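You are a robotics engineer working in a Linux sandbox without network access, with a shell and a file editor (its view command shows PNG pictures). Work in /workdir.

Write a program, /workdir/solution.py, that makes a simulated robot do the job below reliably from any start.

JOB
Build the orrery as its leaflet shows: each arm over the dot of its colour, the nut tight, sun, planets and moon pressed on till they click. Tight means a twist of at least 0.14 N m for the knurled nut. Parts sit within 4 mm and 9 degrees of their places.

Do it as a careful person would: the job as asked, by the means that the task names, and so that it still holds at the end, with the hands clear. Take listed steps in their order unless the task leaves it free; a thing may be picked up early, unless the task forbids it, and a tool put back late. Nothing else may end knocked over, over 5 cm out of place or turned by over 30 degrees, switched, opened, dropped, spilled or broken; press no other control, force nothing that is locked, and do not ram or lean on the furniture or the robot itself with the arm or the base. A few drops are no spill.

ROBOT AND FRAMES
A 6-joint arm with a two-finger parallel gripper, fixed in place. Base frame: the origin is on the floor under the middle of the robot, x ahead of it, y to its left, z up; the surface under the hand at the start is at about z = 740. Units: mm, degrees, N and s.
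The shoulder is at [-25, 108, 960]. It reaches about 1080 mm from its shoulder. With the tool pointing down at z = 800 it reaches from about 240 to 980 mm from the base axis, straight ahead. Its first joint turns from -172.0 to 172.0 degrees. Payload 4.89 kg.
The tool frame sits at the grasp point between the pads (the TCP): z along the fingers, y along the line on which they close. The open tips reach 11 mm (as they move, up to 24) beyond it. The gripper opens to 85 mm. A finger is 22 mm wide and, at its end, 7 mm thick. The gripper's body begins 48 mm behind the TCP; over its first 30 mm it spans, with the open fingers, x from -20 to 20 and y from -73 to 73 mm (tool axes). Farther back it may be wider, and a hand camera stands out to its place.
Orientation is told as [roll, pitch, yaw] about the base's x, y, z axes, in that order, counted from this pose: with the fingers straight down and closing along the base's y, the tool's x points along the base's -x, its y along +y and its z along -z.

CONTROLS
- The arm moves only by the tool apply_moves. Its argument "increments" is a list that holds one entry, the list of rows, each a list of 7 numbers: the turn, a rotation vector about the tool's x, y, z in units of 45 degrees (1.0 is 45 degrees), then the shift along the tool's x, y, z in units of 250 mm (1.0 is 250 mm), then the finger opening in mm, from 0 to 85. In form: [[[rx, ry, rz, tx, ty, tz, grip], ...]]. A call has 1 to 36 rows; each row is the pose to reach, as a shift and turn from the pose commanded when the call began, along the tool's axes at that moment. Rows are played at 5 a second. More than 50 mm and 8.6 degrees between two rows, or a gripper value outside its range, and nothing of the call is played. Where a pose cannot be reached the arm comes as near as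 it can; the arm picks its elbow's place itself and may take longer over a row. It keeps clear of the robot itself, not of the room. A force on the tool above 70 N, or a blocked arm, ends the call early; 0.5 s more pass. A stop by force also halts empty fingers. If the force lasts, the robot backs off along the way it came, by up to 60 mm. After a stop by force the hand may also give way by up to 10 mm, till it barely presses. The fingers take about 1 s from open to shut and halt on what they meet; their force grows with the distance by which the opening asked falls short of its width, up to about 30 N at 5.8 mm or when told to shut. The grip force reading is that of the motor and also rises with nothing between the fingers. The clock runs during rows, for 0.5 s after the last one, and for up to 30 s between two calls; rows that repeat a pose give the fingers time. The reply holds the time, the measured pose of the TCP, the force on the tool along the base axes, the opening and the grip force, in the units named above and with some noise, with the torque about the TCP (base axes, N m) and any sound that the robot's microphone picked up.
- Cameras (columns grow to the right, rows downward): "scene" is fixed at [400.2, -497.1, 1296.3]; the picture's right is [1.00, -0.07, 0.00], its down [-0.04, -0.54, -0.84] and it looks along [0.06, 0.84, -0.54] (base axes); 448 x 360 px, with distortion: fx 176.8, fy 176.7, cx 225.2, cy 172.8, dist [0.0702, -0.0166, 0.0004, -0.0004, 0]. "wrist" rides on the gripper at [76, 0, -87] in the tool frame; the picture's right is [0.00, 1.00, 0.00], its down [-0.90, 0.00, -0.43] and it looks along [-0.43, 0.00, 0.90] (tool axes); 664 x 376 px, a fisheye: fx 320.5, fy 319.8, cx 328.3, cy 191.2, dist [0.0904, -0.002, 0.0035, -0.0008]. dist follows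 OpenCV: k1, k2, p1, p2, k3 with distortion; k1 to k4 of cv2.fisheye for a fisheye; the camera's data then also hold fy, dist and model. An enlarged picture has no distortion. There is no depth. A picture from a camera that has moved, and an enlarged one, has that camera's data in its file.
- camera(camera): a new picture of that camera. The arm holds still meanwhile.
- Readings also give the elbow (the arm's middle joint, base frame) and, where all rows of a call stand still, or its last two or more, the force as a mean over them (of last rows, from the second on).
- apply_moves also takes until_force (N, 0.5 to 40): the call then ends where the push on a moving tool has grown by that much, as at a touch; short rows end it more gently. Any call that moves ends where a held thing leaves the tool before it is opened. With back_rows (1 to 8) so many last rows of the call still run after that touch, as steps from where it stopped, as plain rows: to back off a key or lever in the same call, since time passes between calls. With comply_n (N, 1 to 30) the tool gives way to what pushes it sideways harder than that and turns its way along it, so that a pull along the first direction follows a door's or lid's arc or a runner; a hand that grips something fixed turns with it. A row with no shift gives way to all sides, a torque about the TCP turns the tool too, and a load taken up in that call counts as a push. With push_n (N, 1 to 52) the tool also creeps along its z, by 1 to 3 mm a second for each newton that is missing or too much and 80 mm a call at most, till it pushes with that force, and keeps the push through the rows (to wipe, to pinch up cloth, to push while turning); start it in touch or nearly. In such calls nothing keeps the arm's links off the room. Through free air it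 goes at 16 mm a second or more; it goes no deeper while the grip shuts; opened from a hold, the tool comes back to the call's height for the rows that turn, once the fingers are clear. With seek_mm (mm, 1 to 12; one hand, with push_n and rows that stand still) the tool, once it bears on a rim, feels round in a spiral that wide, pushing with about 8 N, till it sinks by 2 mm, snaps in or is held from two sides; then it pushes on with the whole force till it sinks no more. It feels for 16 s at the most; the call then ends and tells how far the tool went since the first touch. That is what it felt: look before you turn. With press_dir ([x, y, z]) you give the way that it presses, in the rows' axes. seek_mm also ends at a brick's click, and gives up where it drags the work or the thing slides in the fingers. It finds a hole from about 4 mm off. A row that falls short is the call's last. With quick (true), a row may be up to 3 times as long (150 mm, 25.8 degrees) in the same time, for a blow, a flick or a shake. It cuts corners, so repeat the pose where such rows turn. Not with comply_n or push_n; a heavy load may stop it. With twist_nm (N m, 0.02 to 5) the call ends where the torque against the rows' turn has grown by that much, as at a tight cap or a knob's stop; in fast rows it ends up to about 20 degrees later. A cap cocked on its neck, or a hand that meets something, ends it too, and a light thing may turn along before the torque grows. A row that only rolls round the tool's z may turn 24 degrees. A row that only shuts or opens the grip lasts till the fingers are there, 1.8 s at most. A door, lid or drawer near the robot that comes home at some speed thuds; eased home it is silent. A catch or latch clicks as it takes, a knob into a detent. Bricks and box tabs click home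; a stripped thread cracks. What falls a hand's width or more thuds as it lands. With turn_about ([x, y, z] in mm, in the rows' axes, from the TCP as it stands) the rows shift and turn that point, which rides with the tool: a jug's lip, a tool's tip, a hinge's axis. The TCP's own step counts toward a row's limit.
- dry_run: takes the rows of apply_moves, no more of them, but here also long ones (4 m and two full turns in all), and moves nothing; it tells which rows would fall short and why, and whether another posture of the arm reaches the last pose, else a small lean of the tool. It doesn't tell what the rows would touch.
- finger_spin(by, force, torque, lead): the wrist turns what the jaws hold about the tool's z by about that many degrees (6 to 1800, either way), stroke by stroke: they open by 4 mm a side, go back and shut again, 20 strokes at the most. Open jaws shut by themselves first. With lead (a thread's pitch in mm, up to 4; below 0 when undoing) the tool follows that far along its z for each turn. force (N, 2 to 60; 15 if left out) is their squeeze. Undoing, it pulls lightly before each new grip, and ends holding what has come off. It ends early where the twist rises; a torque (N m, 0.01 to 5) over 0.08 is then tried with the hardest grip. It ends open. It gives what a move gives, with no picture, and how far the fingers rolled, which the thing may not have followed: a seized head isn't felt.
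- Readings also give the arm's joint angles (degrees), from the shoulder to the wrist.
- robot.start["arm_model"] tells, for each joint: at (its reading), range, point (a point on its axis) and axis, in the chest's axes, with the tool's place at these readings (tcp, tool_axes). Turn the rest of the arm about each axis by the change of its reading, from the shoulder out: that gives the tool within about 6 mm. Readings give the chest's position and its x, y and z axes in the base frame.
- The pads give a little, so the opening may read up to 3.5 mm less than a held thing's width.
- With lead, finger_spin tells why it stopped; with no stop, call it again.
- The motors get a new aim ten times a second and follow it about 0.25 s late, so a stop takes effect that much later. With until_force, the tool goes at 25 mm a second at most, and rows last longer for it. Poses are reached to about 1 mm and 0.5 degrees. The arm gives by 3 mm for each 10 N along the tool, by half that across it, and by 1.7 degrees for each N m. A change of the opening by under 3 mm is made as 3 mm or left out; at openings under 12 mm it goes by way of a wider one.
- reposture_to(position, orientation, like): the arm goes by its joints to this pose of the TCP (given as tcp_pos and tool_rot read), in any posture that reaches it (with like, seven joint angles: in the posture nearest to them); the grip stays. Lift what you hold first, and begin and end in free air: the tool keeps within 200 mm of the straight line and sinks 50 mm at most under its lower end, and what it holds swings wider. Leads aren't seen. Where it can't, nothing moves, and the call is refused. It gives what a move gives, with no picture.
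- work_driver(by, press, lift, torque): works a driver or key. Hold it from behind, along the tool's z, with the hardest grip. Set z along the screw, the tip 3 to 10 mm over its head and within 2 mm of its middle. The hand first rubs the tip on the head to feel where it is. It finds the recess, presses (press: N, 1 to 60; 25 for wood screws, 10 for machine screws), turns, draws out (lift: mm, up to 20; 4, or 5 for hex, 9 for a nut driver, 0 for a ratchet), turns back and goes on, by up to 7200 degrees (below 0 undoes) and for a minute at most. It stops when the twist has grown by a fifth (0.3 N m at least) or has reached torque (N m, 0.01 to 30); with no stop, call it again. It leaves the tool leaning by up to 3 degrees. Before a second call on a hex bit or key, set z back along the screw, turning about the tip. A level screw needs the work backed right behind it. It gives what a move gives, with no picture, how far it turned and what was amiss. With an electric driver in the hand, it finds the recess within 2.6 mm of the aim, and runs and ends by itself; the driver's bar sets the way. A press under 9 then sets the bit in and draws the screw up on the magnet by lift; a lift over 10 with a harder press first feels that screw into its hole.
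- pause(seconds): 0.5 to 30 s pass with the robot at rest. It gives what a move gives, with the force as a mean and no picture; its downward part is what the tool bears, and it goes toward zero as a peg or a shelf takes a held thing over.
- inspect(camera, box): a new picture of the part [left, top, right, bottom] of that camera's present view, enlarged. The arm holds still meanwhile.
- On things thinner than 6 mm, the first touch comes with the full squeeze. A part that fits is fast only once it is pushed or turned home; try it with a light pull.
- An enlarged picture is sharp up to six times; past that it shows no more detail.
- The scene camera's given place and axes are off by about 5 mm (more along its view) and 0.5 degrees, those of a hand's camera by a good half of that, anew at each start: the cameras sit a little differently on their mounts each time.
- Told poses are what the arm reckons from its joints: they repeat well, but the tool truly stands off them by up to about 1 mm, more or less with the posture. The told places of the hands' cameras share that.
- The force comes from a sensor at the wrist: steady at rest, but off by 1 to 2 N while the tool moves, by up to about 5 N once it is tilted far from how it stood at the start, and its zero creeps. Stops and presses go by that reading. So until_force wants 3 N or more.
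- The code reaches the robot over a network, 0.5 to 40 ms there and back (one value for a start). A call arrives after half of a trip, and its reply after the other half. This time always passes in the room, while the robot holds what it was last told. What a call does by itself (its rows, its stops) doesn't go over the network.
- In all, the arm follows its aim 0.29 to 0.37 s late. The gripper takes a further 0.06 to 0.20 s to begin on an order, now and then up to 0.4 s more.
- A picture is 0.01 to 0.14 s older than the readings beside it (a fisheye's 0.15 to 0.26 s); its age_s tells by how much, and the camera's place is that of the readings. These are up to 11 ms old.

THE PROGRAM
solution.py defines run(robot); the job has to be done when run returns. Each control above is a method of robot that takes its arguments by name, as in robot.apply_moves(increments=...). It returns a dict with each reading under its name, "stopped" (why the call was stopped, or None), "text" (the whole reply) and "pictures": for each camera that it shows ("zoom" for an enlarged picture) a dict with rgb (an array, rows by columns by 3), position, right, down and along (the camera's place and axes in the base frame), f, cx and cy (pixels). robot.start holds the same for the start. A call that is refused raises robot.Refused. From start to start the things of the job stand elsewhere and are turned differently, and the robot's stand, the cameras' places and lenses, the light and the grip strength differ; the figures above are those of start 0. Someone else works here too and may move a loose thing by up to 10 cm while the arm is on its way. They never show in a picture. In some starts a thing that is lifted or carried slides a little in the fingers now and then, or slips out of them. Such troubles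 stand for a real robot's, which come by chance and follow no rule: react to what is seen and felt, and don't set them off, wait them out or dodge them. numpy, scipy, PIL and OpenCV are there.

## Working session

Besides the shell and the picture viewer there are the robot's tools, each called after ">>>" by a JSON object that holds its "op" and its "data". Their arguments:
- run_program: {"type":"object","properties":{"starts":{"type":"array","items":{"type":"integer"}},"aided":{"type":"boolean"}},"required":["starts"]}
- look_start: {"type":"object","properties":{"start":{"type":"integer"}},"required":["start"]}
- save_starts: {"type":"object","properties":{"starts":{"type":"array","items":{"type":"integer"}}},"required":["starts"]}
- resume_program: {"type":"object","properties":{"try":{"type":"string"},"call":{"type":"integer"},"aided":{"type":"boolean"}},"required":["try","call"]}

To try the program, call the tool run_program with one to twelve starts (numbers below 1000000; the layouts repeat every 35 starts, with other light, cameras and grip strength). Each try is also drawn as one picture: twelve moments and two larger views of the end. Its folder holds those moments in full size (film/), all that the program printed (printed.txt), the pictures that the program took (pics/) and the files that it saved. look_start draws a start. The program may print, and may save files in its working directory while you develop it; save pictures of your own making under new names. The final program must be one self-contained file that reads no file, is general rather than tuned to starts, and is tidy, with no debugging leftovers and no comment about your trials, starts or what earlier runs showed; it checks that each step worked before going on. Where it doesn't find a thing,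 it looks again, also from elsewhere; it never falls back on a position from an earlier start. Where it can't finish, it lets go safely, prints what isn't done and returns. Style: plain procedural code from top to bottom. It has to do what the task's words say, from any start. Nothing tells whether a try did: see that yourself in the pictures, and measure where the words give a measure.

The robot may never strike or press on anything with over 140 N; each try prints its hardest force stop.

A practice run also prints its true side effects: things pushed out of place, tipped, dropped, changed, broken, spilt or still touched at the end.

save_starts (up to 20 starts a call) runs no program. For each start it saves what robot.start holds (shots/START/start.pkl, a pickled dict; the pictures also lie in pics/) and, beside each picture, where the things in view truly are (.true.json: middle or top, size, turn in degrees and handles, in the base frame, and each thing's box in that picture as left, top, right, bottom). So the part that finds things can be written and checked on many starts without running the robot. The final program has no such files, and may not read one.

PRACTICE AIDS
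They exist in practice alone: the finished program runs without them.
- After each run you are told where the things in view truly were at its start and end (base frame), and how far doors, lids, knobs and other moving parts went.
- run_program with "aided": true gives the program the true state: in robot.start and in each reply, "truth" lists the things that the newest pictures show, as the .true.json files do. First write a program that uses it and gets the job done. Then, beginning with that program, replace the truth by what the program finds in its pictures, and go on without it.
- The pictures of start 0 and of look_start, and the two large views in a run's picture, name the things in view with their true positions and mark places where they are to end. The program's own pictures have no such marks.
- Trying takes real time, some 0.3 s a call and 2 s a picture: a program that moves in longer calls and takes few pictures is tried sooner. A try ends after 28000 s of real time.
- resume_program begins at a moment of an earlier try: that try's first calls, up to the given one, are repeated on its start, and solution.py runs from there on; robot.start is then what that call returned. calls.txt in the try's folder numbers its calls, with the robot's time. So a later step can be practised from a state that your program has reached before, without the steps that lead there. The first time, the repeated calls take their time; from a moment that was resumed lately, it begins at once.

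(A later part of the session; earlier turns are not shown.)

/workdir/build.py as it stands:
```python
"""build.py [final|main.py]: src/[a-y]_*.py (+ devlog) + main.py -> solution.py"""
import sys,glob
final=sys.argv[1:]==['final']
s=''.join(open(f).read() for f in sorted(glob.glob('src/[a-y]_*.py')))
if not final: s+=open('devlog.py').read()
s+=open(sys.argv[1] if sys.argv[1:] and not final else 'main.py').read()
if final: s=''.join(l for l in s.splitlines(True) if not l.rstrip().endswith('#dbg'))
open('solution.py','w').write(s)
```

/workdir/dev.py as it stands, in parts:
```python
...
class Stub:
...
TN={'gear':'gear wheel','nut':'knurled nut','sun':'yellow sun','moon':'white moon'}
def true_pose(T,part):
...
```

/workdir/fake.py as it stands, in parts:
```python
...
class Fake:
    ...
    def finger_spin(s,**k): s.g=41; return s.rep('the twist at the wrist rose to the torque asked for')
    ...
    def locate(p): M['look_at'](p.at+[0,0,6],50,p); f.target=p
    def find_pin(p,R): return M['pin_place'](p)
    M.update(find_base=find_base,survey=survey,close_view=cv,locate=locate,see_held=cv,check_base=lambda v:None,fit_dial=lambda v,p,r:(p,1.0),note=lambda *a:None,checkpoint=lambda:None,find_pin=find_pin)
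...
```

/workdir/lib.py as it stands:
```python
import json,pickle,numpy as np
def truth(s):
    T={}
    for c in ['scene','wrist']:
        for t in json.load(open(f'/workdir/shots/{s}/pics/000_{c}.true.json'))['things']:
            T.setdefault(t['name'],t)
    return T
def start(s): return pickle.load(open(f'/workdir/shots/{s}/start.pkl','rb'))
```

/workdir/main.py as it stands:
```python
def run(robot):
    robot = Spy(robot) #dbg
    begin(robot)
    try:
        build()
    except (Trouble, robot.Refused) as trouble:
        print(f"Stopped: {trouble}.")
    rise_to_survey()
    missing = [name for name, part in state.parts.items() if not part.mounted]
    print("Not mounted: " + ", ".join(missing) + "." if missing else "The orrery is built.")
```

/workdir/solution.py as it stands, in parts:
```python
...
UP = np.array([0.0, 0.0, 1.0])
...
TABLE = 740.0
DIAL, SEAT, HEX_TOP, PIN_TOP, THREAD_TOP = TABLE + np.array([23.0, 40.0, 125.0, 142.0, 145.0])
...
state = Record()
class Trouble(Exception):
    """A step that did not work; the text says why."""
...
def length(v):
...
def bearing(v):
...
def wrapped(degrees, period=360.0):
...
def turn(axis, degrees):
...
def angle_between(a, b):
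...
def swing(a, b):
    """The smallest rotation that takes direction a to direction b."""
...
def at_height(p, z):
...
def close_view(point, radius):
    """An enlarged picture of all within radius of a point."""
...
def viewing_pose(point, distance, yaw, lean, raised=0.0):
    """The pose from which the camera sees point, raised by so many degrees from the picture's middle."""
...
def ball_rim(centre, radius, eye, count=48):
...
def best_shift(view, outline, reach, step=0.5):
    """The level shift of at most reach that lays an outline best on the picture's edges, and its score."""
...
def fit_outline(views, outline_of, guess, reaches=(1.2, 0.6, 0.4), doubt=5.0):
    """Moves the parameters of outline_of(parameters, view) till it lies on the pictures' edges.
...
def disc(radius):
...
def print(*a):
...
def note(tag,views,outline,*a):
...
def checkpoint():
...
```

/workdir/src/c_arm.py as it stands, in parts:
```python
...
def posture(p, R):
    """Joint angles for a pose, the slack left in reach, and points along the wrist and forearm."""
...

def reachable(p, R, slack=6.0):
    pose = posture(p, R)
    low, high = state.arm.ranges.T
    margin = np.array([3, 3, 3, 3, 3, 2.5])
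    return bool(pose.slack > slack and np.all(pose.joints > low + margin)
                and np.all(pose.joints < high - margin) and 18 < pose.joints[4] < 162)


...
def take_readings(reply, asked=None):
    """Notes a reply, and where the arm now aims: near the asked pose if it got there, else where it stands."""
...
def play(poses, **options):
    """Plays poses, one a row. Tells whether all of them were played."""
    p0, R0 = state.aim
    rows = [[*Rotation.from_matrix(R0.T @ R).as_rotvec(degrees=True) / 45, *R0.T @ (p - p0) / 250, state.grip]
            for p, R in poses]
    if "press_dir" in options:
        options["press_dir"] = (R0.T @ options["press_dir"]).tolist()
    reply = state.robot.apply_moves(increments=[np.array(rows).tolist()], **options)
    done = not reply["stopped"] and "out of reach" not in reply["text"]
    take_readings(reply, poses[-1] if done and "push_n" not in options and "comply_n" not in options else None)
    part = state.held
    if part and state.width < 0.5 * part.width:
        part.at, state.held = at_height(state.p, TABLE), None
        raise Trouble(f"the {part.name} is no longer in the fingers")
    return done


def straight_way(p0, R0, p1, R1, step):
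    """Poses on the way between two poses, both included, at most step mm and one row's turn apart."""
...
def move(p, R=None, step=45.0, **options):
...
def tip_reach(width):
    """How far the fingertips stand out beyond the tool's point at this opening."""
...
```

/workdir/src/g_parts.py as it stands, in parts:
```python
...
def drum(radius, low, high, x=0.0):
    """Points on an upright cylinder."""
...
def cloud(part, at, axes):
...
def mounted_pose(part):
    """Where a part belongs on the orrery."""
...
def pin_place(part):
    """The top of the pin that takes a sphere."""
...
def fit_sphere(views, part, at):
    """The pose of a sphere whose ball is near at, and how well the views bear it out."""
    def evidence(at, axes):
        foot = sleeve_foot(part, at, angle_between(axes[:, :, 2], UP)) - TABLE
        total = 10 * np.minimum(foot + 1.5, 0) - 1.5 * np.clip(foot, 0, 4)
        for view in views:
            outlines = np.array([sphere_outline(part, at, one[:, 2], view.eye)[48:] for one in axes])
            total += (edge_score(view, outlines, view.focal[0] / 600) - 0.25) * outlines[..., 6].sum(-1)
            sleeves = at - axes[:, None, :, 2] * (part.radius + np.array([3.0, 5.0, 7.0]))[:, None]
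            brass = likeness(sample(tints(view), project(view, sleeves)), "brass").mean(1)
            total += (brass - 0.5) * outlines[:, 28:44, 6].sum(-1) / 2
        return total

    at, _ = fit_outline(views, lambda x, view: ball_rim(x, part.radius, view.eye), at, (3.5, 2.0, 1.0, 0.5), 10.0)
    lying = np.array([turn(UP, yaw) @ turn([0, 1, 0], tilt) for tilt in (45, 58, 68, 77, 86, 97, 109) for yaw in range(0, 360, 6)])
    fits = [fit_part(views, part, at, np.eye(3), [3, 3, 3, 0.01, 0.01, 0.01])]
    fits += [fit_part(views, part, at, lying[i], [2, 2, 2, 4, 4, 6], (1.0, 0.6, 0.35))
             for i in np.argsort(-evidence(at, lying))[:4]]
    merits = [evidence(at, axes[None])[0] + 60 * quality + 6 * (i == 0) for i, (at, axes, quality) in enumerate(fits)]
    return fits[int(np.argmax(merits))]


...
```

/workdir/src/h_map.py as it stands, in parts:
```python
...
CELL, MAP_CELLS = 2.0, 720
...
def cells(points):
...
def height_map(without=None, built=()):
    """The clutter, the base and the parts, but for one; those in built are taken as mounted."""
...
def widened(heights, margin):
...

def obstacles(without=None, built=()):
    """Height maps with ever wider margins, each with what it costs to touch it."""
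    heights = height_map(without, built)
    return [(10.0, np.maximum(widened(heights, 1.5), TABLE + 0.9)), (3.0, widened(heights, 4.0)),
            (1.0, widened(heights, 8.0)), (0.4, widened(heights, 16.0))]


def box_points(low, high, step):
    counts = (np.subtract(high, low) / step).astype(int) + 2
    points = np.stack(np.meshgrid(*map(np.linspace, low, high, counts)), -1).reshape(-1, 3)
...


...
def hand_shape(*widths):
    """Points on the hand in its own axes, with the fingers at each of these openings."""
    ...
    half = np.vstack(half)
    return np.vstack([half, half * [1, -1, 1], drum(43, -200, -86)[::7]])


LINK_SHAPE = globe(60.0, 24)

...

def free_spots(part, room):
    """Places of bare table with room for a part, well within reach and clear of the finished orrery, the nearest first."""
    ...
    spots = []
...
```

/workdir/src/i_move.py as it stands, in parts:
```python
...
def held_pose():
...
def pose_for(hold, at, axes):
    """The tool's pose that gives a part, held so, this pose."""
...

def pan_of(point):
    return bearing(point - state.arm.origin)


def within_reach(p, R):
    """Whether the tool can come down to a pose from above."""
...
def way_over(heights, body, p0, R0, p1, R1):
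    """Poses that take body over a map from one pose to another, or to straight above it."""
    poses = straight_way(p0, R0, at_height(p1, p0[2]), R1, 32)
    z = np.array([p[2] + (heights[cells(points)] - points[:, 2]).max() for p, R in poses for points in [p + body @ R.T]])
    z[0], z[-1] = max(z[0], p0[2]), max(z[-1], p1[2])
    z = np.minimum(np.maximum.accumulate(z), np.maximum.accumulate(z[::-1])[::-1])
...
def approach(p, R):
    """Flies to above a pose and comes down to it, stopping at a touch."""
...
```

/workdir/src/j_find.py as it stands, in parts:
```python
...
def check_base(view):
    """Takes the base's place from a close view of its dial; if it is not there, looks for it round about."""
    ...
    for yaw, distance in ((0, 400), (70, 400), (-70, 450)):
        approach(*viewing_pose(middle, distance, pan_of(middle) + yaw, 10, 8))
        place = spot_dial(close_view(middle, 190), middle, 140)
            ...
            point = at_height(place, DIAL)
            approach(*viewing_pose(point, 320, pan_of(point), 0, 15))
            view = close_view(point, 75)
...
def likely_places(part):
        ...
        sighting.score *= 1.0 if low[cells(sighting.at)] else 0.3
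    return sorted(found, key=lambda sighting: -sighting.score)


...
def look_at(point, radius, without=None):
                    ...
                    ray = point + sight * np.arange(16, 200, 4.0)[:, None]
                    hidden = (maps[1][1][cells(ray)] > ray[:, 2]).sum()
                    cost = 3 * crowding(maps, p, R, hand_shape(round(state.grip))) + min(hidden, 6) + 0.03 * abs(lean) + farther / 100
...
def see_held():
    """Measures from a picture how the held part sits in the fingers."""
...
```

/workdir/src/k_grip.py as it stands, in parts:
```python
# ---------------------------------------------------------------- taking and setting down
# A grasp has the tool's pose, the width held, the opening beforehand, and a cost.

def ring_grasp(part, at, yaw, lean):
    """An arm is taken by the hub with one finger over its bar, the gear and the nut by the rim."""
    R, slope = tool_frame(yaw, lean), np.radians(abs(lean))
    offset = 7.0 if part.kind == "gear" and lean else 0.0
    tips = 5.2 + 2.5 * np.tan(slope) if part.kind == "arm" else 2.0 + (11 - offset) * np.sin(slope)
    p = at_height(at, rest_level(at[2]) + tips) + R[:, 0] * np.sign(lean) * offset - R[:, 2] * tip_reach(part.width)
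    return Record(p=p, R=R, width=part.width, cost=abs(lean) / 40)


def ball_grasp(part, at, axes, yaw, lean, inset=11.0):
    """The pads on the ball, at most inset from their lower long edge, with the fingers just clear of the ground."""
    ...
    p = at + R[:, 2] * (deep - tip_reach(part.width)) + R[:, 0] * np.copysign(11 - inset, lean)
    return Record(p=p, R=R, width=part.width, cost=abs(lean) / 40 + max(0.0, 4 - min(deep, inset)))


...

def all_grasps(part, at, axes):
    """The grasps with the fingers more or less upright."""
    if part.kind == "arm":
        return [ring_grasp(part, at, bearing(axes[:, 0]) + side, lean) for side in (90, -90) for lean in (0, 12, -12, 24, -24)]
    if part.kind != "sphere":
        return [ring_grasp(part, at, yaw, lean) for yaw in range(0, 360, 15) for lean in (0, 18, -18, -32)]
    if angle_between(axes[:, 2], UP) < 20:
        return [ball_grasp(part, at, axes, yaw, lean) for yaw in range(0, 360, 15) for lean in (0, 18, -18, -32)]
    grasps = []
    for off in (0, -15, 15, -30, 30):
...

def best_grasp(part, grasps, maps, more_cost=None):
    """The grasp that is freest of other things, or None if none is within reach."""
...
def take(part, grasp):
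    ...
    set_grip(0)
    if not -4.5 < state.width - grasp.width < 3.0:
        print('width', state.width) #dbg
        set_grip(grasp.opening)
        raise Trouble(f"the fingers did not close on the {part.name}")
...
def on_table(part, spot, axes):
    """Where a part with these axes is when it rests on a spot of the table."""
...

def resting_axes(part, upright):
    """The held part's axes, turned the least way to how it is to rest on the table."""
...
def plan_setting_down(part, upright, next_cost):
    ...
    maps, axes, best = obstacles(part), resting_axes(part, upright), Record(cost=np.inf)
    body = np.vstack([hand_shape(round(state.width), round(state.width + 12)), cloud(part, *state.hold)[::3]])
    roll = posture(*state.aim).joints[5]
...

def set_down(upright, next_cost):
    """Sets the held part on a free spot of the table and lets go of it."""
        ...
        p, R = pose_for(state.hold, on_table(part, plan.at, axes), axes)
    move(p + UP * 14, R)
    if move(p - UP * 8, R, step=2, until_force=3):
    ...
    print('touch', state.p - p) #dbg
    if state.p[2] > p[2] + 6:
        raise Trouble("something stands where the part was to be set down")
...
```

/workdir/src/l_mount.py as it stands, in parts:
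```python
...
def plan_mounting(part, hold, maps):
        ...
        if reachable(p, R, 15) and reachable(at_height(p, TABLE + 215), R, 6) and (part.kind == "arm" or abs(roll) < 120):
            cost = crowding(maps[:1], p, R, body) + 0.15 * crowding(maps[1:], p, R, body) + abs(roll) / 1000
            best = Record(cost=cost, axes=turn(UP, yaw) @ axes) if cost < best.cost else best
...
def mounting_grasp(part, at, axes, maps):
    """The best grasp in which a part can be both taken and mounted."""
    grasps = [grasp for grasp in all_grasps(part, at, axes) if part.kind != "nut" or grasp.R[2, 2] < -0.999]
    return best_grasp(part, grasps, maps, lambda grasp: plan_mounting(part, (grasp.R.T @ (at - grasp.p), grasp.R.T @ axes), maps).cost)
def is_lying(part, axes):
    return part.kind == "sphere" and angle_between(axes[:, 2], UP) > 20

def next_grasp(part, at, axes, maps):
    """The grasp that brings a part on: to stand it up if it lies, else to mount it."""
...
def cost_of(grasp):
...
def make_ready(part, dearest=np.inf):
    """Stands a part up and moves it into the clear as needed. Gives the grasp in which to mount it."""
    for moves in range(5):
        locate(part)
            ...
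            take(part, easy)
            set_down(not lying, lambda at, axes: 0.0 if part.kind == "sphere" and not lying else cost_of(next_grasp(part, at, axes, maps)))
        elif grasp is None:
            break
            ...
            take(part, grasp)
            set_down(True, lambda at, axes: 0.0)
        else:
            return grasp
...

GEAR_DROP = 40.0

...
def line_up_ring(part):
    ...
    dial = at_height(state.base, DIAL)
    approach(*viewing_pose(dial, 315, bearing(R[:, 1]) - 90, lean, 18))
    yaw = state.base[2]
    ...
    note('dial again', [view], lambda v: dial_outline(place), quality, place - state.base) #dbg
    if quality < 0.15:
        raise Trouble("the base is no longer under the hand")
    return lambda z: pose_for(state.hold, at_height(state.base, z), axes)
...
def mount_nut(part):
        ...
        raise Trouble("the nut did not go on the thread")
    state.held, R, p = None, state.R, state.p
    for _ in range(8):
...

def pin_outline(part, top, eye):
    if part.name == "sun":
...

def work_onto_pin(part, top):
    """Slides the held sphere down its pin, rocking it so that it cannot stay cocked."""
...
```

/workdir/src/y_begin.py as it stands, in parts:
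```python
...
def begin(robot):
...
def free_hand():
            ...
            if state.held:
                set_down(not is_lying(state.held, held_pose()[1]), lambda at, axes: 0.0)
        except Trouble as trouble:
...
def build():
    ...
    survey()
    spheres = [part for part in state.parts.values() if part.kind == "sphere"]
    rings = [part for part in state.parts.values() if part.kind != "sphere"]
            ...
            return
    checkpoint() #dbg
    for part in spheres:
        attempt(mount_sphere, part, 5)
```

```bash
cd /workdir && python - <<'EOF'
def sub(f,a,b,n=1):
    s=open(f).read(); assert s.count(a)==n,(f,a,s.count(a)); open(f,'w').write(s.replace(a,b))
def between(f,a,b,new):
    s=open(f).read(); i=s.index(a); j=s.index(b,i) if b else len(s); open(f,'w').write(s[:i]+new+s[j:])
# inner limit
sub('src/c_arm.py','''    margin = np.array([3, 3, 3, 3, 3, 2.5])
    return bool(pose.slack > slack and np.all(pose.joints > low + margin)
''','''    margin = np.array([3, 3, 3, 3, 3, 2.5])
    clear_of_stand = length((p - state.arm.origin)[:2]) > np.interp(pan_of(p), [45, 75], [300, 375])
    return bool(pose.slack > slack and clear_of_stand and np.all(pose.joints > low + margin)
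''')
sub('src/i_move.py','''def pan_of(point):
    return bearing(point - state.arm.origin)


''','')
sub('src/c_arm.py','''def reachable(''','''def pan_of(point):
    return bearing(point - state.arm.origin)


def reachable(''')
# links
between('src/h_map.py','def obstacles','def box_points','''def link_heights(heights):
    """A map of how low the middle line of the arm's links may pass."""
    coarse = np.maximum(cv2.dilate(heights, np.ones((4, 4)))[2::4, 2::4], TABLE)
    low = np.max([cv2.dilate(coarse, disc(out / CELL / 4)) + up for out, up in ((24, 62), (40, 50), (48, 40), (56, 25), (64, 5))], 0)
    return low.repeat(4, 0).repeat(4, 1)


def obstacles(without=None, built=()):
    """Height maps for the links and, with ever wider margins, for the hand."""
    heights = height_map(without, built)
    return Record(links=link_heights(heights), touch=np.maximum(widened(heights, 1.5), TABLE + 0.9),
                  near=[widened(heights, margin) for margin in (4.0, 8.0, 16.0)])


''')
between('src/h_map.py','LINK_SHAPE =','def free_spots','''def link_depth(links, p, R):
    """How far the wrist and forearm dip into a map of link heights."""
    chain = posture(p, R).chain
    points = np.linspace(chain[:-1], chain[1:], 20)
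    return (links[cells(points)] - points[..., 2]).max()


def crowding(maps, p, R, body, care=1.0):
    """How near the arm and the points of body (in the tool's axes) come to things; 10 or more is a touch."""
    points = p + body @ R.T
    where, cost = cells(points), (max(link_depth(maps.links, p, R), 0.0) / 3) ** 2
    for weight, heights in zip((10.0, 3.0 * care, care, 0.4 * care), [maps.touch] + maps.near):
        depth = np.clip(heights[where] - points[:, 2], 0, 40)
        cost += weight * (min(depth.max() * 3, 1) + depth.sum() / 2000)
    return cost


''')
sub('src/h_map.py','drum(43, -200, -86)[::7]','drum(43, -200, -86)[::5]')
sub('src/j_find.py','maps[1][1][cells(ray)]','maps.near[0][cells(ray)]')
sub('src/l_mount.py','crowding(maps[:1], p, R, body) + 0.15 * crowding(maps[1:], p, R, body)','crowding(maps, p, R, body, 0.15)')
sub('src/i_move.py','''    poses = straight_way(p0, R0, at_height(p1, p0[2]), R1, 32)
    z = np.array([p[2] + (heights[cells(points)] - points[:, 2]).max() for p, R in poses for points in [p + body @ R.T]])
    z[0], z[-1]''','''    poses, links = straight_way(p0, R0, at_height(p1, p0[2]), R1, 32), link_heights(height_map()) + 15
    z = np.array([p[2] + (heights[cells(points)] - points[:, 2]).max() for p, R in poses for points in [p + body @ R.T]])
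    for _ in range(2):
        z += [np.clip(link_depth(links, at_height(p, height), R), 0, 40) for (p, R), height in zip(poses, z)]
    z[0], z[-1]''')
open('src/i_move.py','a').write('''def go_to_see(point, distance, yaw, lean, raised):
    """Takes the camera to the view of a point that is nearest to the one asked and within reach."""
    for aside in (0, 25, -25, 50, -50, 90, -90):
        for slant in (lean, 0, -12, -24, 12, 24):
            pose = viewing_pose(point, distance, yaw + aside, slant, raised)
            if reachable(*pose, 15):
                return approach(*pose)
    raise Trouble("the camera cannot get there")


''')
sub('src/j_find.py','approach(*viewing_pose(middle, distance, pan_of(middle) + yaw, 10, 8))','go_to_see(middle, distance, pan_of(middle) + yaw, 10, 8)')
sub('src/j_find.py','approach(*viewing_pose(point, 320, pan_of(point), 0, 15))','go_to_see(point, 320, pan_of(point), 0, 15)')
sub('src/l_mount.py','approach(*viewing_pose(dial, 315, bearing(R[:, 1]) - 90, lean, 18))','go_to_see(dial, 315, bearing(R[:, 1]) - 90, lean, 18)')
sub('src/j_find.py','''    return sorted(found, key=lambda sighting: -sighting.score)
''','''    return sorted((one for one in found if one.score > 0.15), key=lambda sighting: -sighting.score)
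''')
# sphere fit
sub('src/g_parts.py','''    at, _ = fit_outline(views, lambda x, view: ball_rim(x, part.radius, view.eye), at, (3.5, 2.0, 1.0, 0.5), 10.0)
    lying = np.array([turn(UP, yaw) @ turn([0, 1, 0], tilt) for tilt in (45, 58, 68, 77, 86, 97, 109) for yaw in range(0, 360, 6)])
''','''    nearer = np.mean([(view.eye - at) / (view.eye - at)[2] for view in views], 0)
    at, _ = max((fit_outline(views, lambda x, view: ball_rim(x, part.radius, view.eye), at + nearer * up, (3.5, 2.0, 1.0, 0.5), 10.0)
                 for up in (0, 6, -6, 12, -12)), key=lambda fit: fit[1])
    lying = np.array([turn(UP, yaw) @ turn([0, 1, 0], tilt) for tilt in (45, 58, 68, 77, 86, 97, 109, 128, 148, 162, 175)
                      for yaw in range(0, 360, 6 if tilt < 120 else 15)])
''')
sub('src/c_arm.py','state.width < 0.5 * part.width','state.width < 6')
# grasps
sub('src/k_grip.py','''# A grasp has the tool's pose, the width held, the opening beforehand, and a cost.
''','''# A grasp has the tool's pose, the width between the pads, the least it may come to, the opening beforehand, and a cost.
''')
sub('src/k_grip.py','''    return Record(p=p, R=R, width=part.width, cost=abs(lean) / 40)
''','''    return Record(p=p, R=R, width=part.width, least=part.width, cost=abs(lean) / 40)
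''')
sub('src/k_grip.py','''    return Record(p=p, R=R, width=part.width, cost=abs(lean) / 40 + max(0.0, 4 - min(deep, inset)))
''','''    return Record(p=p, R=R, width=part.width, least=part.width, cost=abs(lean) / 40 + max(0.0, 4 - min(deep, inset)))


def loose_grasp(part, at, axes, yaw, lean, inset):
    """A grasp round a lying sphere and whatever of its sleeve comes between the pads. It may turn as they shut."""
    grasp = ball_grasp(part, at, axes, yaw, lean, inset)
    x, y, _ = ((cloud(part, at, axes) - grasp.p) @ grasp.R).T
    low, high = min(y[np.abs(x) < 12].min(), -part.radius), max(y[np.abs(x) < 12].max(), part.radius)
    grasp.p = grasp.p + grasp.R @ [0, (low + high) / 2, tip_reach(grasp.width) - tip_reach(min(high - low, grasp.width))]
    grasp.width, grasp.least = high - low, 2 * part.radius
    grasp.cost += min(abs(wrapped(yaw - bearing(axes[:, 2]), 180)) / 15, 3.5) + 0.5 * (inset != 11)
    return grasp


def tilt_of(axes):
    return angle_between(axes[:, 2], UP)


def next_tilt(axes):
    """The tilt to which a lying sphere can be turned in one go: upright, or on its side if it is upside down."""
    return 75.0 if tilt_of(axes) > 120 else 0.0
''')
between('src/k_grip.py','    if angle_between(axes[:, 2], UP) < 20:','def best_grasp','''    if not 20 < tilt_of(axes) < 160:
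        return [ball_grasp(part, at, axes, yaw, lean) for yaw in range(0, 360, 15) for lean in (0, 18, -18, -32, -42)]
    return [loose_grasp(part, at, axes, bearing(axes[:, 2]) + off, lean, inset) for off in range(0, 360, 15)
            for lean, inset in ((0, 11), (0, 5), (0, 17), (15, 11), (-15, 11), (30, 11), (-30, 11), (45, 11), (-42, 11))]


def leaning_grasps(part, at, axes):
    """Grasps of a lying sphere from which the hand can turn it to its next tilt without meeting the table."""
    grasps = []
    for yaw in range(0, 360, 30) if tilt_of(axes) > 168 else [bearing(axes[:, 2])]:
        for final in (38, 30, 45):
            lean = tilt_of(axes) - next_tilt(axes) - final
            grasps.append(ball_grasp(part, at, axes, yaw, lean))
            grasps[-1].cost += abs(final - 38) / 20 - abs(lean) / 40
    return grasps


''')
sub('src/k_grip.py','''    if not -4.5 < state.width - grasp.width < 3.0:
        print('width', state.width) #dbg
''','''    print('width', state.width, grasp.width) #dbg
    if not grasp.least - 4.5 < state.width < grasp.width + 3.0:
''')
between('src/k_grip.py','def resting_axes','    body = np.vstack([hand_shape(round(state.width), round(state.width + 12))','''def resting_axes(tilt):
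    """The held part's axes, turned the least way to this tilt."""
    axes = held_pose()[1]
    hinge = np.cross(axes[:, 2], UP) if tilt_of(axes) < 160 else -state.R[:, 1]
    return turn(hinge, tilt_of(axes) - tilt) @ axes


def plan_setting_down(part, tilt, next_cost):
    """A free spot and a turn in which to set the held part down, so that it is easy to take next."""
    maps, axes, best = obstacles(part), resting_axes(tilt), Record(cost=np.inf)
''')
between('src/k_grip.py','def set_down','    move(p + UP * 14, R)','''def set_down(tilt, next_cost=lambda at, axes: 0.0):
    """Sets the held part on a free spot of the table, with this tilt, and lets go of it."""
    part = state.held
    plan = plan_setting_down(part, tilt, next_cost)
    approach(*pose_for(state.hold, plan.at + UP * 22, plan.axes))
    if not tilt:
        see_held()
    axes = held_pose()[1]
    p, R = pose_for(state.hold, plan.at, swing(axes[:, 2], plan.axes[:, 2]) @ axes)
    if not reachable(p, R) or crowding(obstacles(part), p + UP * 2, R, hand_shape(round(state.width)), 0) > 3:
        p, R = pose_for(state.hold, on_table(part, plan.at, axes), axes)
''')
sub('src/k_grip.py','if state.p[2] > p[2] + 6:','if state.p[2] > p[2] + (10 if tilt else 6):')
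sub('src/l_mount.py','''    return part.kind == "sphere" and angle_between(axes[:, 2], UP) > 20''','''    return part.kind == "sphere" and tilt_of(axes) > 20''')
sub('src/l_mount.py','for moves in range(5):','for moves in range(6):')
sub('src/l_mount.py','''            set_down(not lying, lambda at, axes: 0.0 if part.kind == "sphere" and not lying else cost_of(next_grasp(part, at, axes, maps)))
''','''            set_down(tilt_of(part.axes) if lying else 0.0,
                     lambda at, axes: 0.0 if part.kind == "sphere" and not lying else cost_of(next_grasp(part, at, axes, maps)))
''')
sub('src/l_mount.py','''            set_down(True, lambda at, axes: 0.0)
''','''            set_down(next_tilt(part.axes))
''')
sub('src/y_begin.py','''set_down(not is_lying(state.held, held_pose()[1]), lambda at, axes: 0.0)''','''set_down(tilt_of(state.held.axes) if is_lying(state.held, state.held.axes) else 0.0)''')
# nut
between('src/l_mount.py','    state.held, R, p = None, state.R, state.p','def pin_outline','''    p, R = state.p, state.R
    lowest, state.held = pose_at(part.seat + 2)[0][2], None
    for turns in range(2, 18, 2):
        spin(720, torque=0.22)
        print('spin', held_pose()[0][2], state.reply['stopped']) #dbg
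        if state.reply["stopped"]:
            break
        move(at_height(p, max(p[2] - turns, lowest)), R)
    tight = "torque" in (state.reply["stopped"] or "")
    top, quality = measure_pin(state.parts["sun"], R)
    if not tight or (turns < 6 and (quality < 0.5 or top[2] > THREAD_TOP + 1.5)):
        take_nut_off(part, p, R)
        raise Trouble("the nut did not come tight on the arms")
    part.mounted, (part.at, part.axes) = True, mounted_pose(part)


def spin(degrees, **options):
    take_readings(state.robot.finger_spin(by=degrees, force=20, lead=np.sign(degrees) * THREAD_PITCH, **options))
    state.grip = state.width


def take_nut_off(part, p, R):
    """Unscrews the nut, with the hand about this pose, till it is held."""
    approach(p, R)
    for _ in range(6):
        spin(-720)
        print('undo', held_pose()[0][2], state.reply['stopped'], state.width) #dbg
        if state.width < part.width + 2:
            state.held, state.grip = part, 0.0
            move(state.p + UP * 25, step=5)
            return
        move(p, R)


''')
sub('src/l_mount.py','GEAR_DROP = 40.0','GEAR_DROP, THREAD_PITCH = 40.0, 1.0')
between('src/l_mount.py','def find_pin','def work_onto_pin','''def measure_pin(part, R):
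    """The top of a sphere's pin, seen from either side of this orientation of the tool, and how well it is seen."""
    top, views = pin_place(part), []
    for side in (45, -45):
        go_to_see(top, 190, bearing(R[:, 1]) - 90 + side, min(np.degrees(np.arcsin(R[2, 0])), 0), 6)
        views.append(close_view(top - UP * 6, 28))
    top = top + best_shift(views[0], pin_outline(part, top, views[0].eye), 8)[0]
    top, quality = fit_outline(views, lambda x, view: pin_outline(part, x, view.eye), top, (2.0, 1.2, 0.6, 0.3))
    note('pin', views, lambda v: pin_outline(part, top, v.eye), quality, top - pin_place(part)) #dbg
    return top, quality


def find_pin(part, R):
    top, quality = measure_pin(part, R)
    if quality < 0.5:
        dial = at_height(state.base, DIAL)
        go_to_see(dial, 340, pan_of(dial), 0, 15)
        check_base(close_view(dial, 72))
        raise Trouble(f"the pin for the {part.name} is not where it should be")
    return top


''')
sub('src/l_mount.py','''    if quality < 0.15:
        raise Trouble("the base is no longer''','''    if quality < 0.3:
        raise Trouble("the base is no longer''')
sub('src/y_begin.py','''    spheres = [part for''','''    checkpoint() #dbg
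    spheres = [part for''')
EOF
cat > fake2.py <<'EOF'
"""planner check on all layouts with oracle perception and a bare table: python fake2.py N.."""
import sys,os,pickle,time,glob,numpy as np,cv2
args=sys.argv[1:]; sys.argv=sys.argv[:1]
exec(open('/workdir/fake.py').read().split('for n in map')[0])
for n in map(int,args):
    os.chdir('/workdir'); T=truth(n); os.makedirs(f'/tmp/f{n}',exist_ok=True); f0=start(n); os.chdir(f'/tmp/f{n}')
    M={}; exec(compile(SRC,'/workdir/solution.py','exec'),M); os.chdir('/workdir'); f=Fake(n,M); S=M['state']; b=T['orrery base']
    def find_base():
        S.base=np.r_[b['centre'][:2],b['yaw']].astype(float); S.dots=dict(purple=120.,orange=0.,red=240.,blue=60.,green=180.,black=300.)
    def survey():
        M['rise_to_survey'](); S.corner=S.base[:2]-720; S.clutter=np.zeros((720,720),np.float32); S.table=np.ones((720,720),bool); M['move'](*M['survey_pose'](M['pan_of'](np.r_[S.base[:2],0])))
        for i,p in enumerate(S.parts.values()):
            tp=dev.true_pose(T,p)
            p.at,p.axes=tp if tp else (np.array([560.+25*i,-150-(i%2)*60,740+(p.stem if p.kind=='sphere' else 0)]),np.eye(3))
    def cv(*a): f.pics+=1
    def locate(p): M['look_at'](p.at+[0,0,6],50,p); f.target=p
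    def measure_pin(p,R):
        for side in (45,-45): M['go_to_see'](M['pin_place'](p),190,M['bearing'](R[:,1])-90+side,0,6)
        return M['pin_place'](p),1.0
    M.update(find_base=find_base,survey=survey,close_view=cv,locate=locate,see_held=cv,check_base=lambda v:None,fit_dial=lambda v,p,r:(p,1.0),note=lambda *a:None,checkpoint=lambda:None,measure_pin=measure_pin)
    t0=time.time(); M['run'](f); print('==',n,'sim',round(f.t),'pics',f.pics,'real',round(time.time()-t0),flush=True)
EOF
python build.py; (OMP_NUM_THREADS=1 timeout 550 python fake2.py 0 1 2 3 4 5 6 7 8 9 10 11 12 13 14 15 16 > /tmp/a.txt 2>&1 &) ; OMP_NUM_THREADS=1 timeout 550 python fake2.py 17 18 19 20 21 22 23 24 25 26 27 28 29 30 31 32 33 34 > /tmp/b.txt 2>&1; grep -v -E "hemmed|is built" /tmp/a.txt /tmp/b.txt | cut -c1-160 | head -90
```

```text
/tmp/a.txt:== 0 sim 612 pics 110 real 28
/tmp/a.txt:== 1 sim 638 pics 107 real 19
/tmp/a.txt:== 2 sim 506 pics 89 real 17
/tmp/a.txt:== 3 sim 648 pics 109 real 20
/tmp/a.txt:== 4 sim 609 pics 102 real 19
/tmp/a.txt:== 5 sim 660 pics 109 real 31
/tmp/a.txt:== 6 sim 651 pics 109 real 24
/tmp/a.txt:== 7 sim 677 pics 111 real 31
/tmp/a.txt:== 8 sim 539 pics 97 real 17
/tmp/a.txt:== 9 sim 658 pics 106 real 19
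/tmp/a.txt:== 10 sim 507 pics 91 real 16
/tmp/a.txt:110 Blue arm: there is no way to take the blue arm for mounting.
/tmp/a.txt:112 Blue arm: there is no way to take the blue arm for mounting.
/tmp/a.txt:114 Blue arm: there is no way to take the blue arm for mounting.
/tmp/a.txt:173 Blue arm: there is no way to take the blue arm for mounting.
/tmp/a.txt:177 Blue arm: there is no way to take the blue arm for mounting.
/tmp/a.txt:181 Blue arm: there is no way to take the blue arm for mounting.
/tmp/a.txt:185 Blue arm: there is no way to take the blue arm for mounting.
/tmp/a.txt:189 Blue arm: there is no way to take the blue arm for mounting.
/tmp/a.txt:191 Not mounted: blue arm, green arm, black arm, nut, black planet, green planet, moon, blue planet, red planet, orange planet, purple planet, sun.
/tmp/a.txt:== 11 sim 358 pics 76 real 12
/tmp/a.txt:== 12 sim 678 pics 111 real 26
/tmp/a.txt:== 13 sim 635 pics 107 real 19
/tmp/a.txt:== 14 sim 621 pics 104 real 19
/tmp/a.txt:== 15 sim 578 pics 98 real 18
/tmp/a.txt:== 16 sim 602 pics 102 real 19
/tmp/b.txt:== 17 sim 658 pics 112 real 22
/tmp/b.txt:== 18 sim 621 pics 104 real 20
/tmp/b.txt:== 19 sim 579 pics 97 real 18
/tmp/b.txt:== 20 sim 669 pics 112 real 29
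/tmp/b.txt:== 21 sim 607 pics 101 real 19
/tmp/b.txt:== 22 sim 641 pics 105 real 20
/tmp/b.txt:== 23 sim 636 pics 107 real 31
/tmp/b.txt:== 24 sim 574 pics 102 real 21
/tmp/b.txt:== 25 sim 574 pics 98 real 18
/tmp/b.txt:== 26 sim 613 pics 102 real 19
/tmp/b.txt:== 27 sim 544 pics 96 real 19
/tmp/b.txt:== 28 sim 625 pics 105 real 22
/tmp/b.txt:== 29 sim 647 pics 110 real 29
/tmp/b.txt:101 Blue arm: there is no way to take the blue arm for mounting.
/tmp/b.txt:103 Blue arm: there is no way to take the blue arm for mounting.
/tmp/b.txt:105 Blue arm: there is no way to take the blue arm for mounting.
/tmp/b.txt:165 Blue arm: there is no way to take the blue arm for mounting.
/tmp/b.txt:168 Blue arm: there is no way to take the blue arm for mounting.
/tmp/b.txt:171 Blue arm: there is no way to take the blue arm for mounting.
/tmp/b.txt:174 Blue arm: there is no way to take the blue arm for mounting.
/tmp/b.txt:177 Blue arm: there is no way to take the blue arm for mounting.
/tmp/b.txt:179 Not mounted: blue arm, green arm, black arm, nut, black planet, green planet, moon, blue planet, red planet, orange planet, purple planet, sun.
/tmp/b.txt:== 30 sim 336 pics 71 real 13
/tmp/b.txt:== 31 sim 620 pics 104 real 20
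/tmp/b.txt:== 32 sim 656 pics 109 real 21
/tmp/b.txt:== 33 sim 625 pics 107 real 24
/tmp/b.txt:== 34 sim 623 pics 110 real 23
```

```bash
cd /workdir
python - <<'EOF'
from dev import *
for n in (11,30):
    T=truth(n); begin(Stub(n))
    for k in ('blue arm','red arm','orrery base'):
        t=T.get(k); print(n,k,t and {a:t[a] for a in ('centre','yaw','tilt','foot_top_z')})
    p=state.parts['blue arm']; tp=true_pose(T,p); print(tp and (tp[0],length((tp[0]-state.arm.origin)[:2]),pan_of(tp[0])))
print()
for n in range(35):
    T=truth(n); begin(Stub(n))
    o=[]
    for p in state.parts.values():
        if p.kind!='sphere':
            tp=true_pose(T,p)
            if tp is None: o.append(p.name+'?'); continue
            r=length((tp[0]-state.arm.origin)[:2])
            t=T[TN.get(p.name,p.name)]
            if r>880 or t['tilt']>3 or t['foot_top_z'][0]>742: o.append(f"{p.name} r{r:.0f} rel{wrapped(t['yaw']-pan_of(tp[0])):.0f} tilt{t['tilt']} z{t['foot_top_z'][0]}")
    if o: print(n,o)
EOF
grep -E "blue arm" /tmp/f11/log.txt | head -5; grep -E "blue arm" /tmp/f30/log.txt | head -5
```

```text
11 blue arm {'centre': [911.0, -290.0, 768.0], 'yaw': 171.0, 'tilt': 0, 'foot_top_z': [740.0, 796.0]}
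11 red arm {'centre': [1005.0, -197.0, 774.0], 'yaw': 5.0, 'tilt': 0, 'foot_top_z': [740.0, 808.0]}
11 orrery base {'centre': [700.0, -297.0, 812.0], 'yaw': -135.0, 'tilt': 0, 'foot_top_z': [740.0, 885.0]}
(array([ 965.32, -298.6 ,  740.  ]), np.float64(953.2962629727939), np.float64(-18.25417751595376))
30 blue arm {'centre': [594.0, 676.0, 768.0], 'yaw': -126.0, 'tilt': 0, 'foot_top_z': [740.0, 796.0]}
30 red arm {'centre': [556.0, 347.0, 774.0], 'yaw': -52.0, 'tilt': 0, 'foot_top_z': [740.0, 808.0]}
30 orrery base {'centre': [712.0, 418.0, 812.0], 'yaw': -42.0, 'tilt': 0, 'foot_top_z': [740.0, 885.0]}
(array([626.33, 720.5 , 740.  ]), np.float64(916.3671501006601), np.float64(51.83666520720357))

0 ['green arm r892 rel-66 tilt0 z740.0']
5 ['green arm r886 rel-128 tilt0 z740.0', 'nut r910 rel50 tilt0 z740.0']
6 ['gear r967 rel-170 tilt0 z740.0']
10 ['purple arm r887 rel171 tilt0 z740.0']
11 ['red arm r918 rel18 tilt0 z740.0', 'blue arm r953 rel-171 tilt0 z740.0']
13 ['nut?']
17 ['nut r913 rel120 tilt0 z740.0']
22 ['purple arm r974 rel-90 tilt0 z740.0']
24 ['nut r995 rel143 tilt0 z740.0']
25 ['gear r922 rel37 tilt0 z740.0', 'nut r882 rel79 tilt0 z740.0']
27 ['gear r939 rel23 tilt0 z740.0', 'nut?']
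28 ['nut r981 rel119 tilt0 z740.0']
30 ['blue arm r916 rel-178 tilt0 z740.0', 'nut?']
31 ['nut r891 rel-171 tilt0 z740.0']
34 ['nut r997 rel-112 tilt0 z740.0']
110 ready? blue arm  1000.0 1000.0
110 Blue arm: there is no way to take the blue arm for mounting.
112 ready? blue arm  1000.0 1000.0
112 Blue arm: there is no way to take the blue arm for mounting.
114 ready? blue arm  1000.0 1000.0
101 ready? blue arm  1000.0 1000.0
101 Blue arm: there is no way to take the blue arm for mounting.
103 ready? blue arm  1000.0 1000.0
103 Blue arm: there is no way to take the blue arm for mounting.
105 ready? blue arm  1000.0 1000.0
```

```bash
cd /workdir && python - <<'EOF'
def sub(f,a,b,n=1):
    s=open(f).read(); assert s.count(a)==n,(f,a,s.count(a)); open(f,'w').write(s.replace(a,b))
sub('src/k_grip.py','''    offset = 7.0 if part.kind == "gear" and lean else 0.0
    tips = 5.2 + 2.5 * np.tan(slope) if part.kind == "arm" else 2.0 + (11 - offset) * np.sin(slope)
''','''    offset = 7.0 if (part.kind == "gear" and lean) or (part.kind == "arm" and abs(lean) > 30) else 0.0
    tips = 5.2 + 2.5 * np.tan(slope) + offset / 12 if part.kind == "arm" else 2.0 + (11 - offset) * np.sin(slope)
''')
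sub('src/k_grip.py','''def all_grasps(part, at, axes):
    """The grasps with the fingers more or less upright."""
    if part.kind == "arm":
        return [ring_grasp(part, at, bearing(axes[:, 0]) + side, lean) for side in (90, -90) for lean in (0, 12, -12, 24, -24)]
    if part.kind != "sphere":
        return [ring_grasp(part, at, yaw, lean) for yaw in range(0, 360, 15) for lean in (0, 18, -18, -32)]
    if not 20 < tilt_of(axes) < 160:
        return [ball_grasp(part, at, axes, yaw, lean) for yaw in range(0, 360, 15) for lean in (0, 18, -18, -32, -42)]
    return [loose_grasp(''','''def firm_grasps(part, at, axes):
    """The grasps that are good for mounting an upright part."""
    if part.kind == "arm":
        return [ring_grasp(part, at, bearing(axes[:, 0]) + side, lean) for side in (90, -90) for lean in (0, 12, -12, 24, -24)]
    if part.kind == "sphere":
        return [ball_grasp(part, at, axes, yaw, lean) for yaw in range(0, 360, 15) for lean in (0, 18, -18, -32, -42)]
    return [ring_grasp(part, at, yaw, lean) for yaw in range(0, 360, 15) for lean in (0, 18, -18, -32)]


def all_grasps(part, at, axes):
    """The grasps that are good for moving a part to another place. Those askew of an arm's bar reach farther out."""
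    grasps = []
    if part.kind == "arm":
        for askew in (-28, -20, -12, -5, 5, 12, 20, 28):
            for side, lean in ((90, 35), (90, -35), (-90, 35), (-90, -35)):
                grasps.append(ring_grasp(part, at, bearing(axes[:, 0]) + side + askew, lean))
                grasps[-1].cost += 4 + abs(askew) / 2
    if part.kind != "sphere" or not 20 < tilt_of(axes) < 160:
        return grasps + firm_grasps(part, at, axes)
    return [loose_grasp(''')
sub('src/l_mount.py','for grasp in all_grasps(part, at, axes) if part.kind != "nut"','for grasp in firm_grasps(part, at, axes) if part.kind != "nut"')
EOF
python build.py; (OMP_NUM_THREADS=1 timeout 550 python fake2.py 11 > /tmp/a.txt 2>&1 &) ; OMP_NUM_THREADS=1 timeout 550 python fake2.py 30 > /tmp/b.txt 2>&1; sleep 8; grep -v -E "hemmed" /tmp/a.txt /tmp/b.txt | cut -c1-160 | head; grep -E "blue arm" /tmp/f11/log.txt | head -5; grep -E "blue arm" /tmp/f30/log.txt | head -5; cp solution.py /tmp/sol_022.py
```

```text
/tmp/a.txt:336 The orrery is built.
/tmp/a.txt:== 11 sim 624 pics 109 real 21
/tmp/b.txt:358 The orrery is built.
/tmp/b.txt:== 30 sim 674 pics 113 real 29
110 ready? blue arm  1000.0 14.9
110 take blue arm cost 14.9 lean 35 37.00 [ 963.8 -290.7  771.2]
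114 set down blue arm cost 1.0 [916. -57. 740.]
121 ready? blue arm  0.6 1000.0
179 ready? blue arm  0.6 1000.0
101 ready? blue arm  1000.0 10.9
101 take blue arm cost 10.9 lean 35 37.00 [631.7 714.5 771.2]
105 set down blue arm cost 1.4 [544. 694. 740.]
112 ready? blue arm  1.2 1000.0
172 ready? blue arm  1.2 1000.0
```

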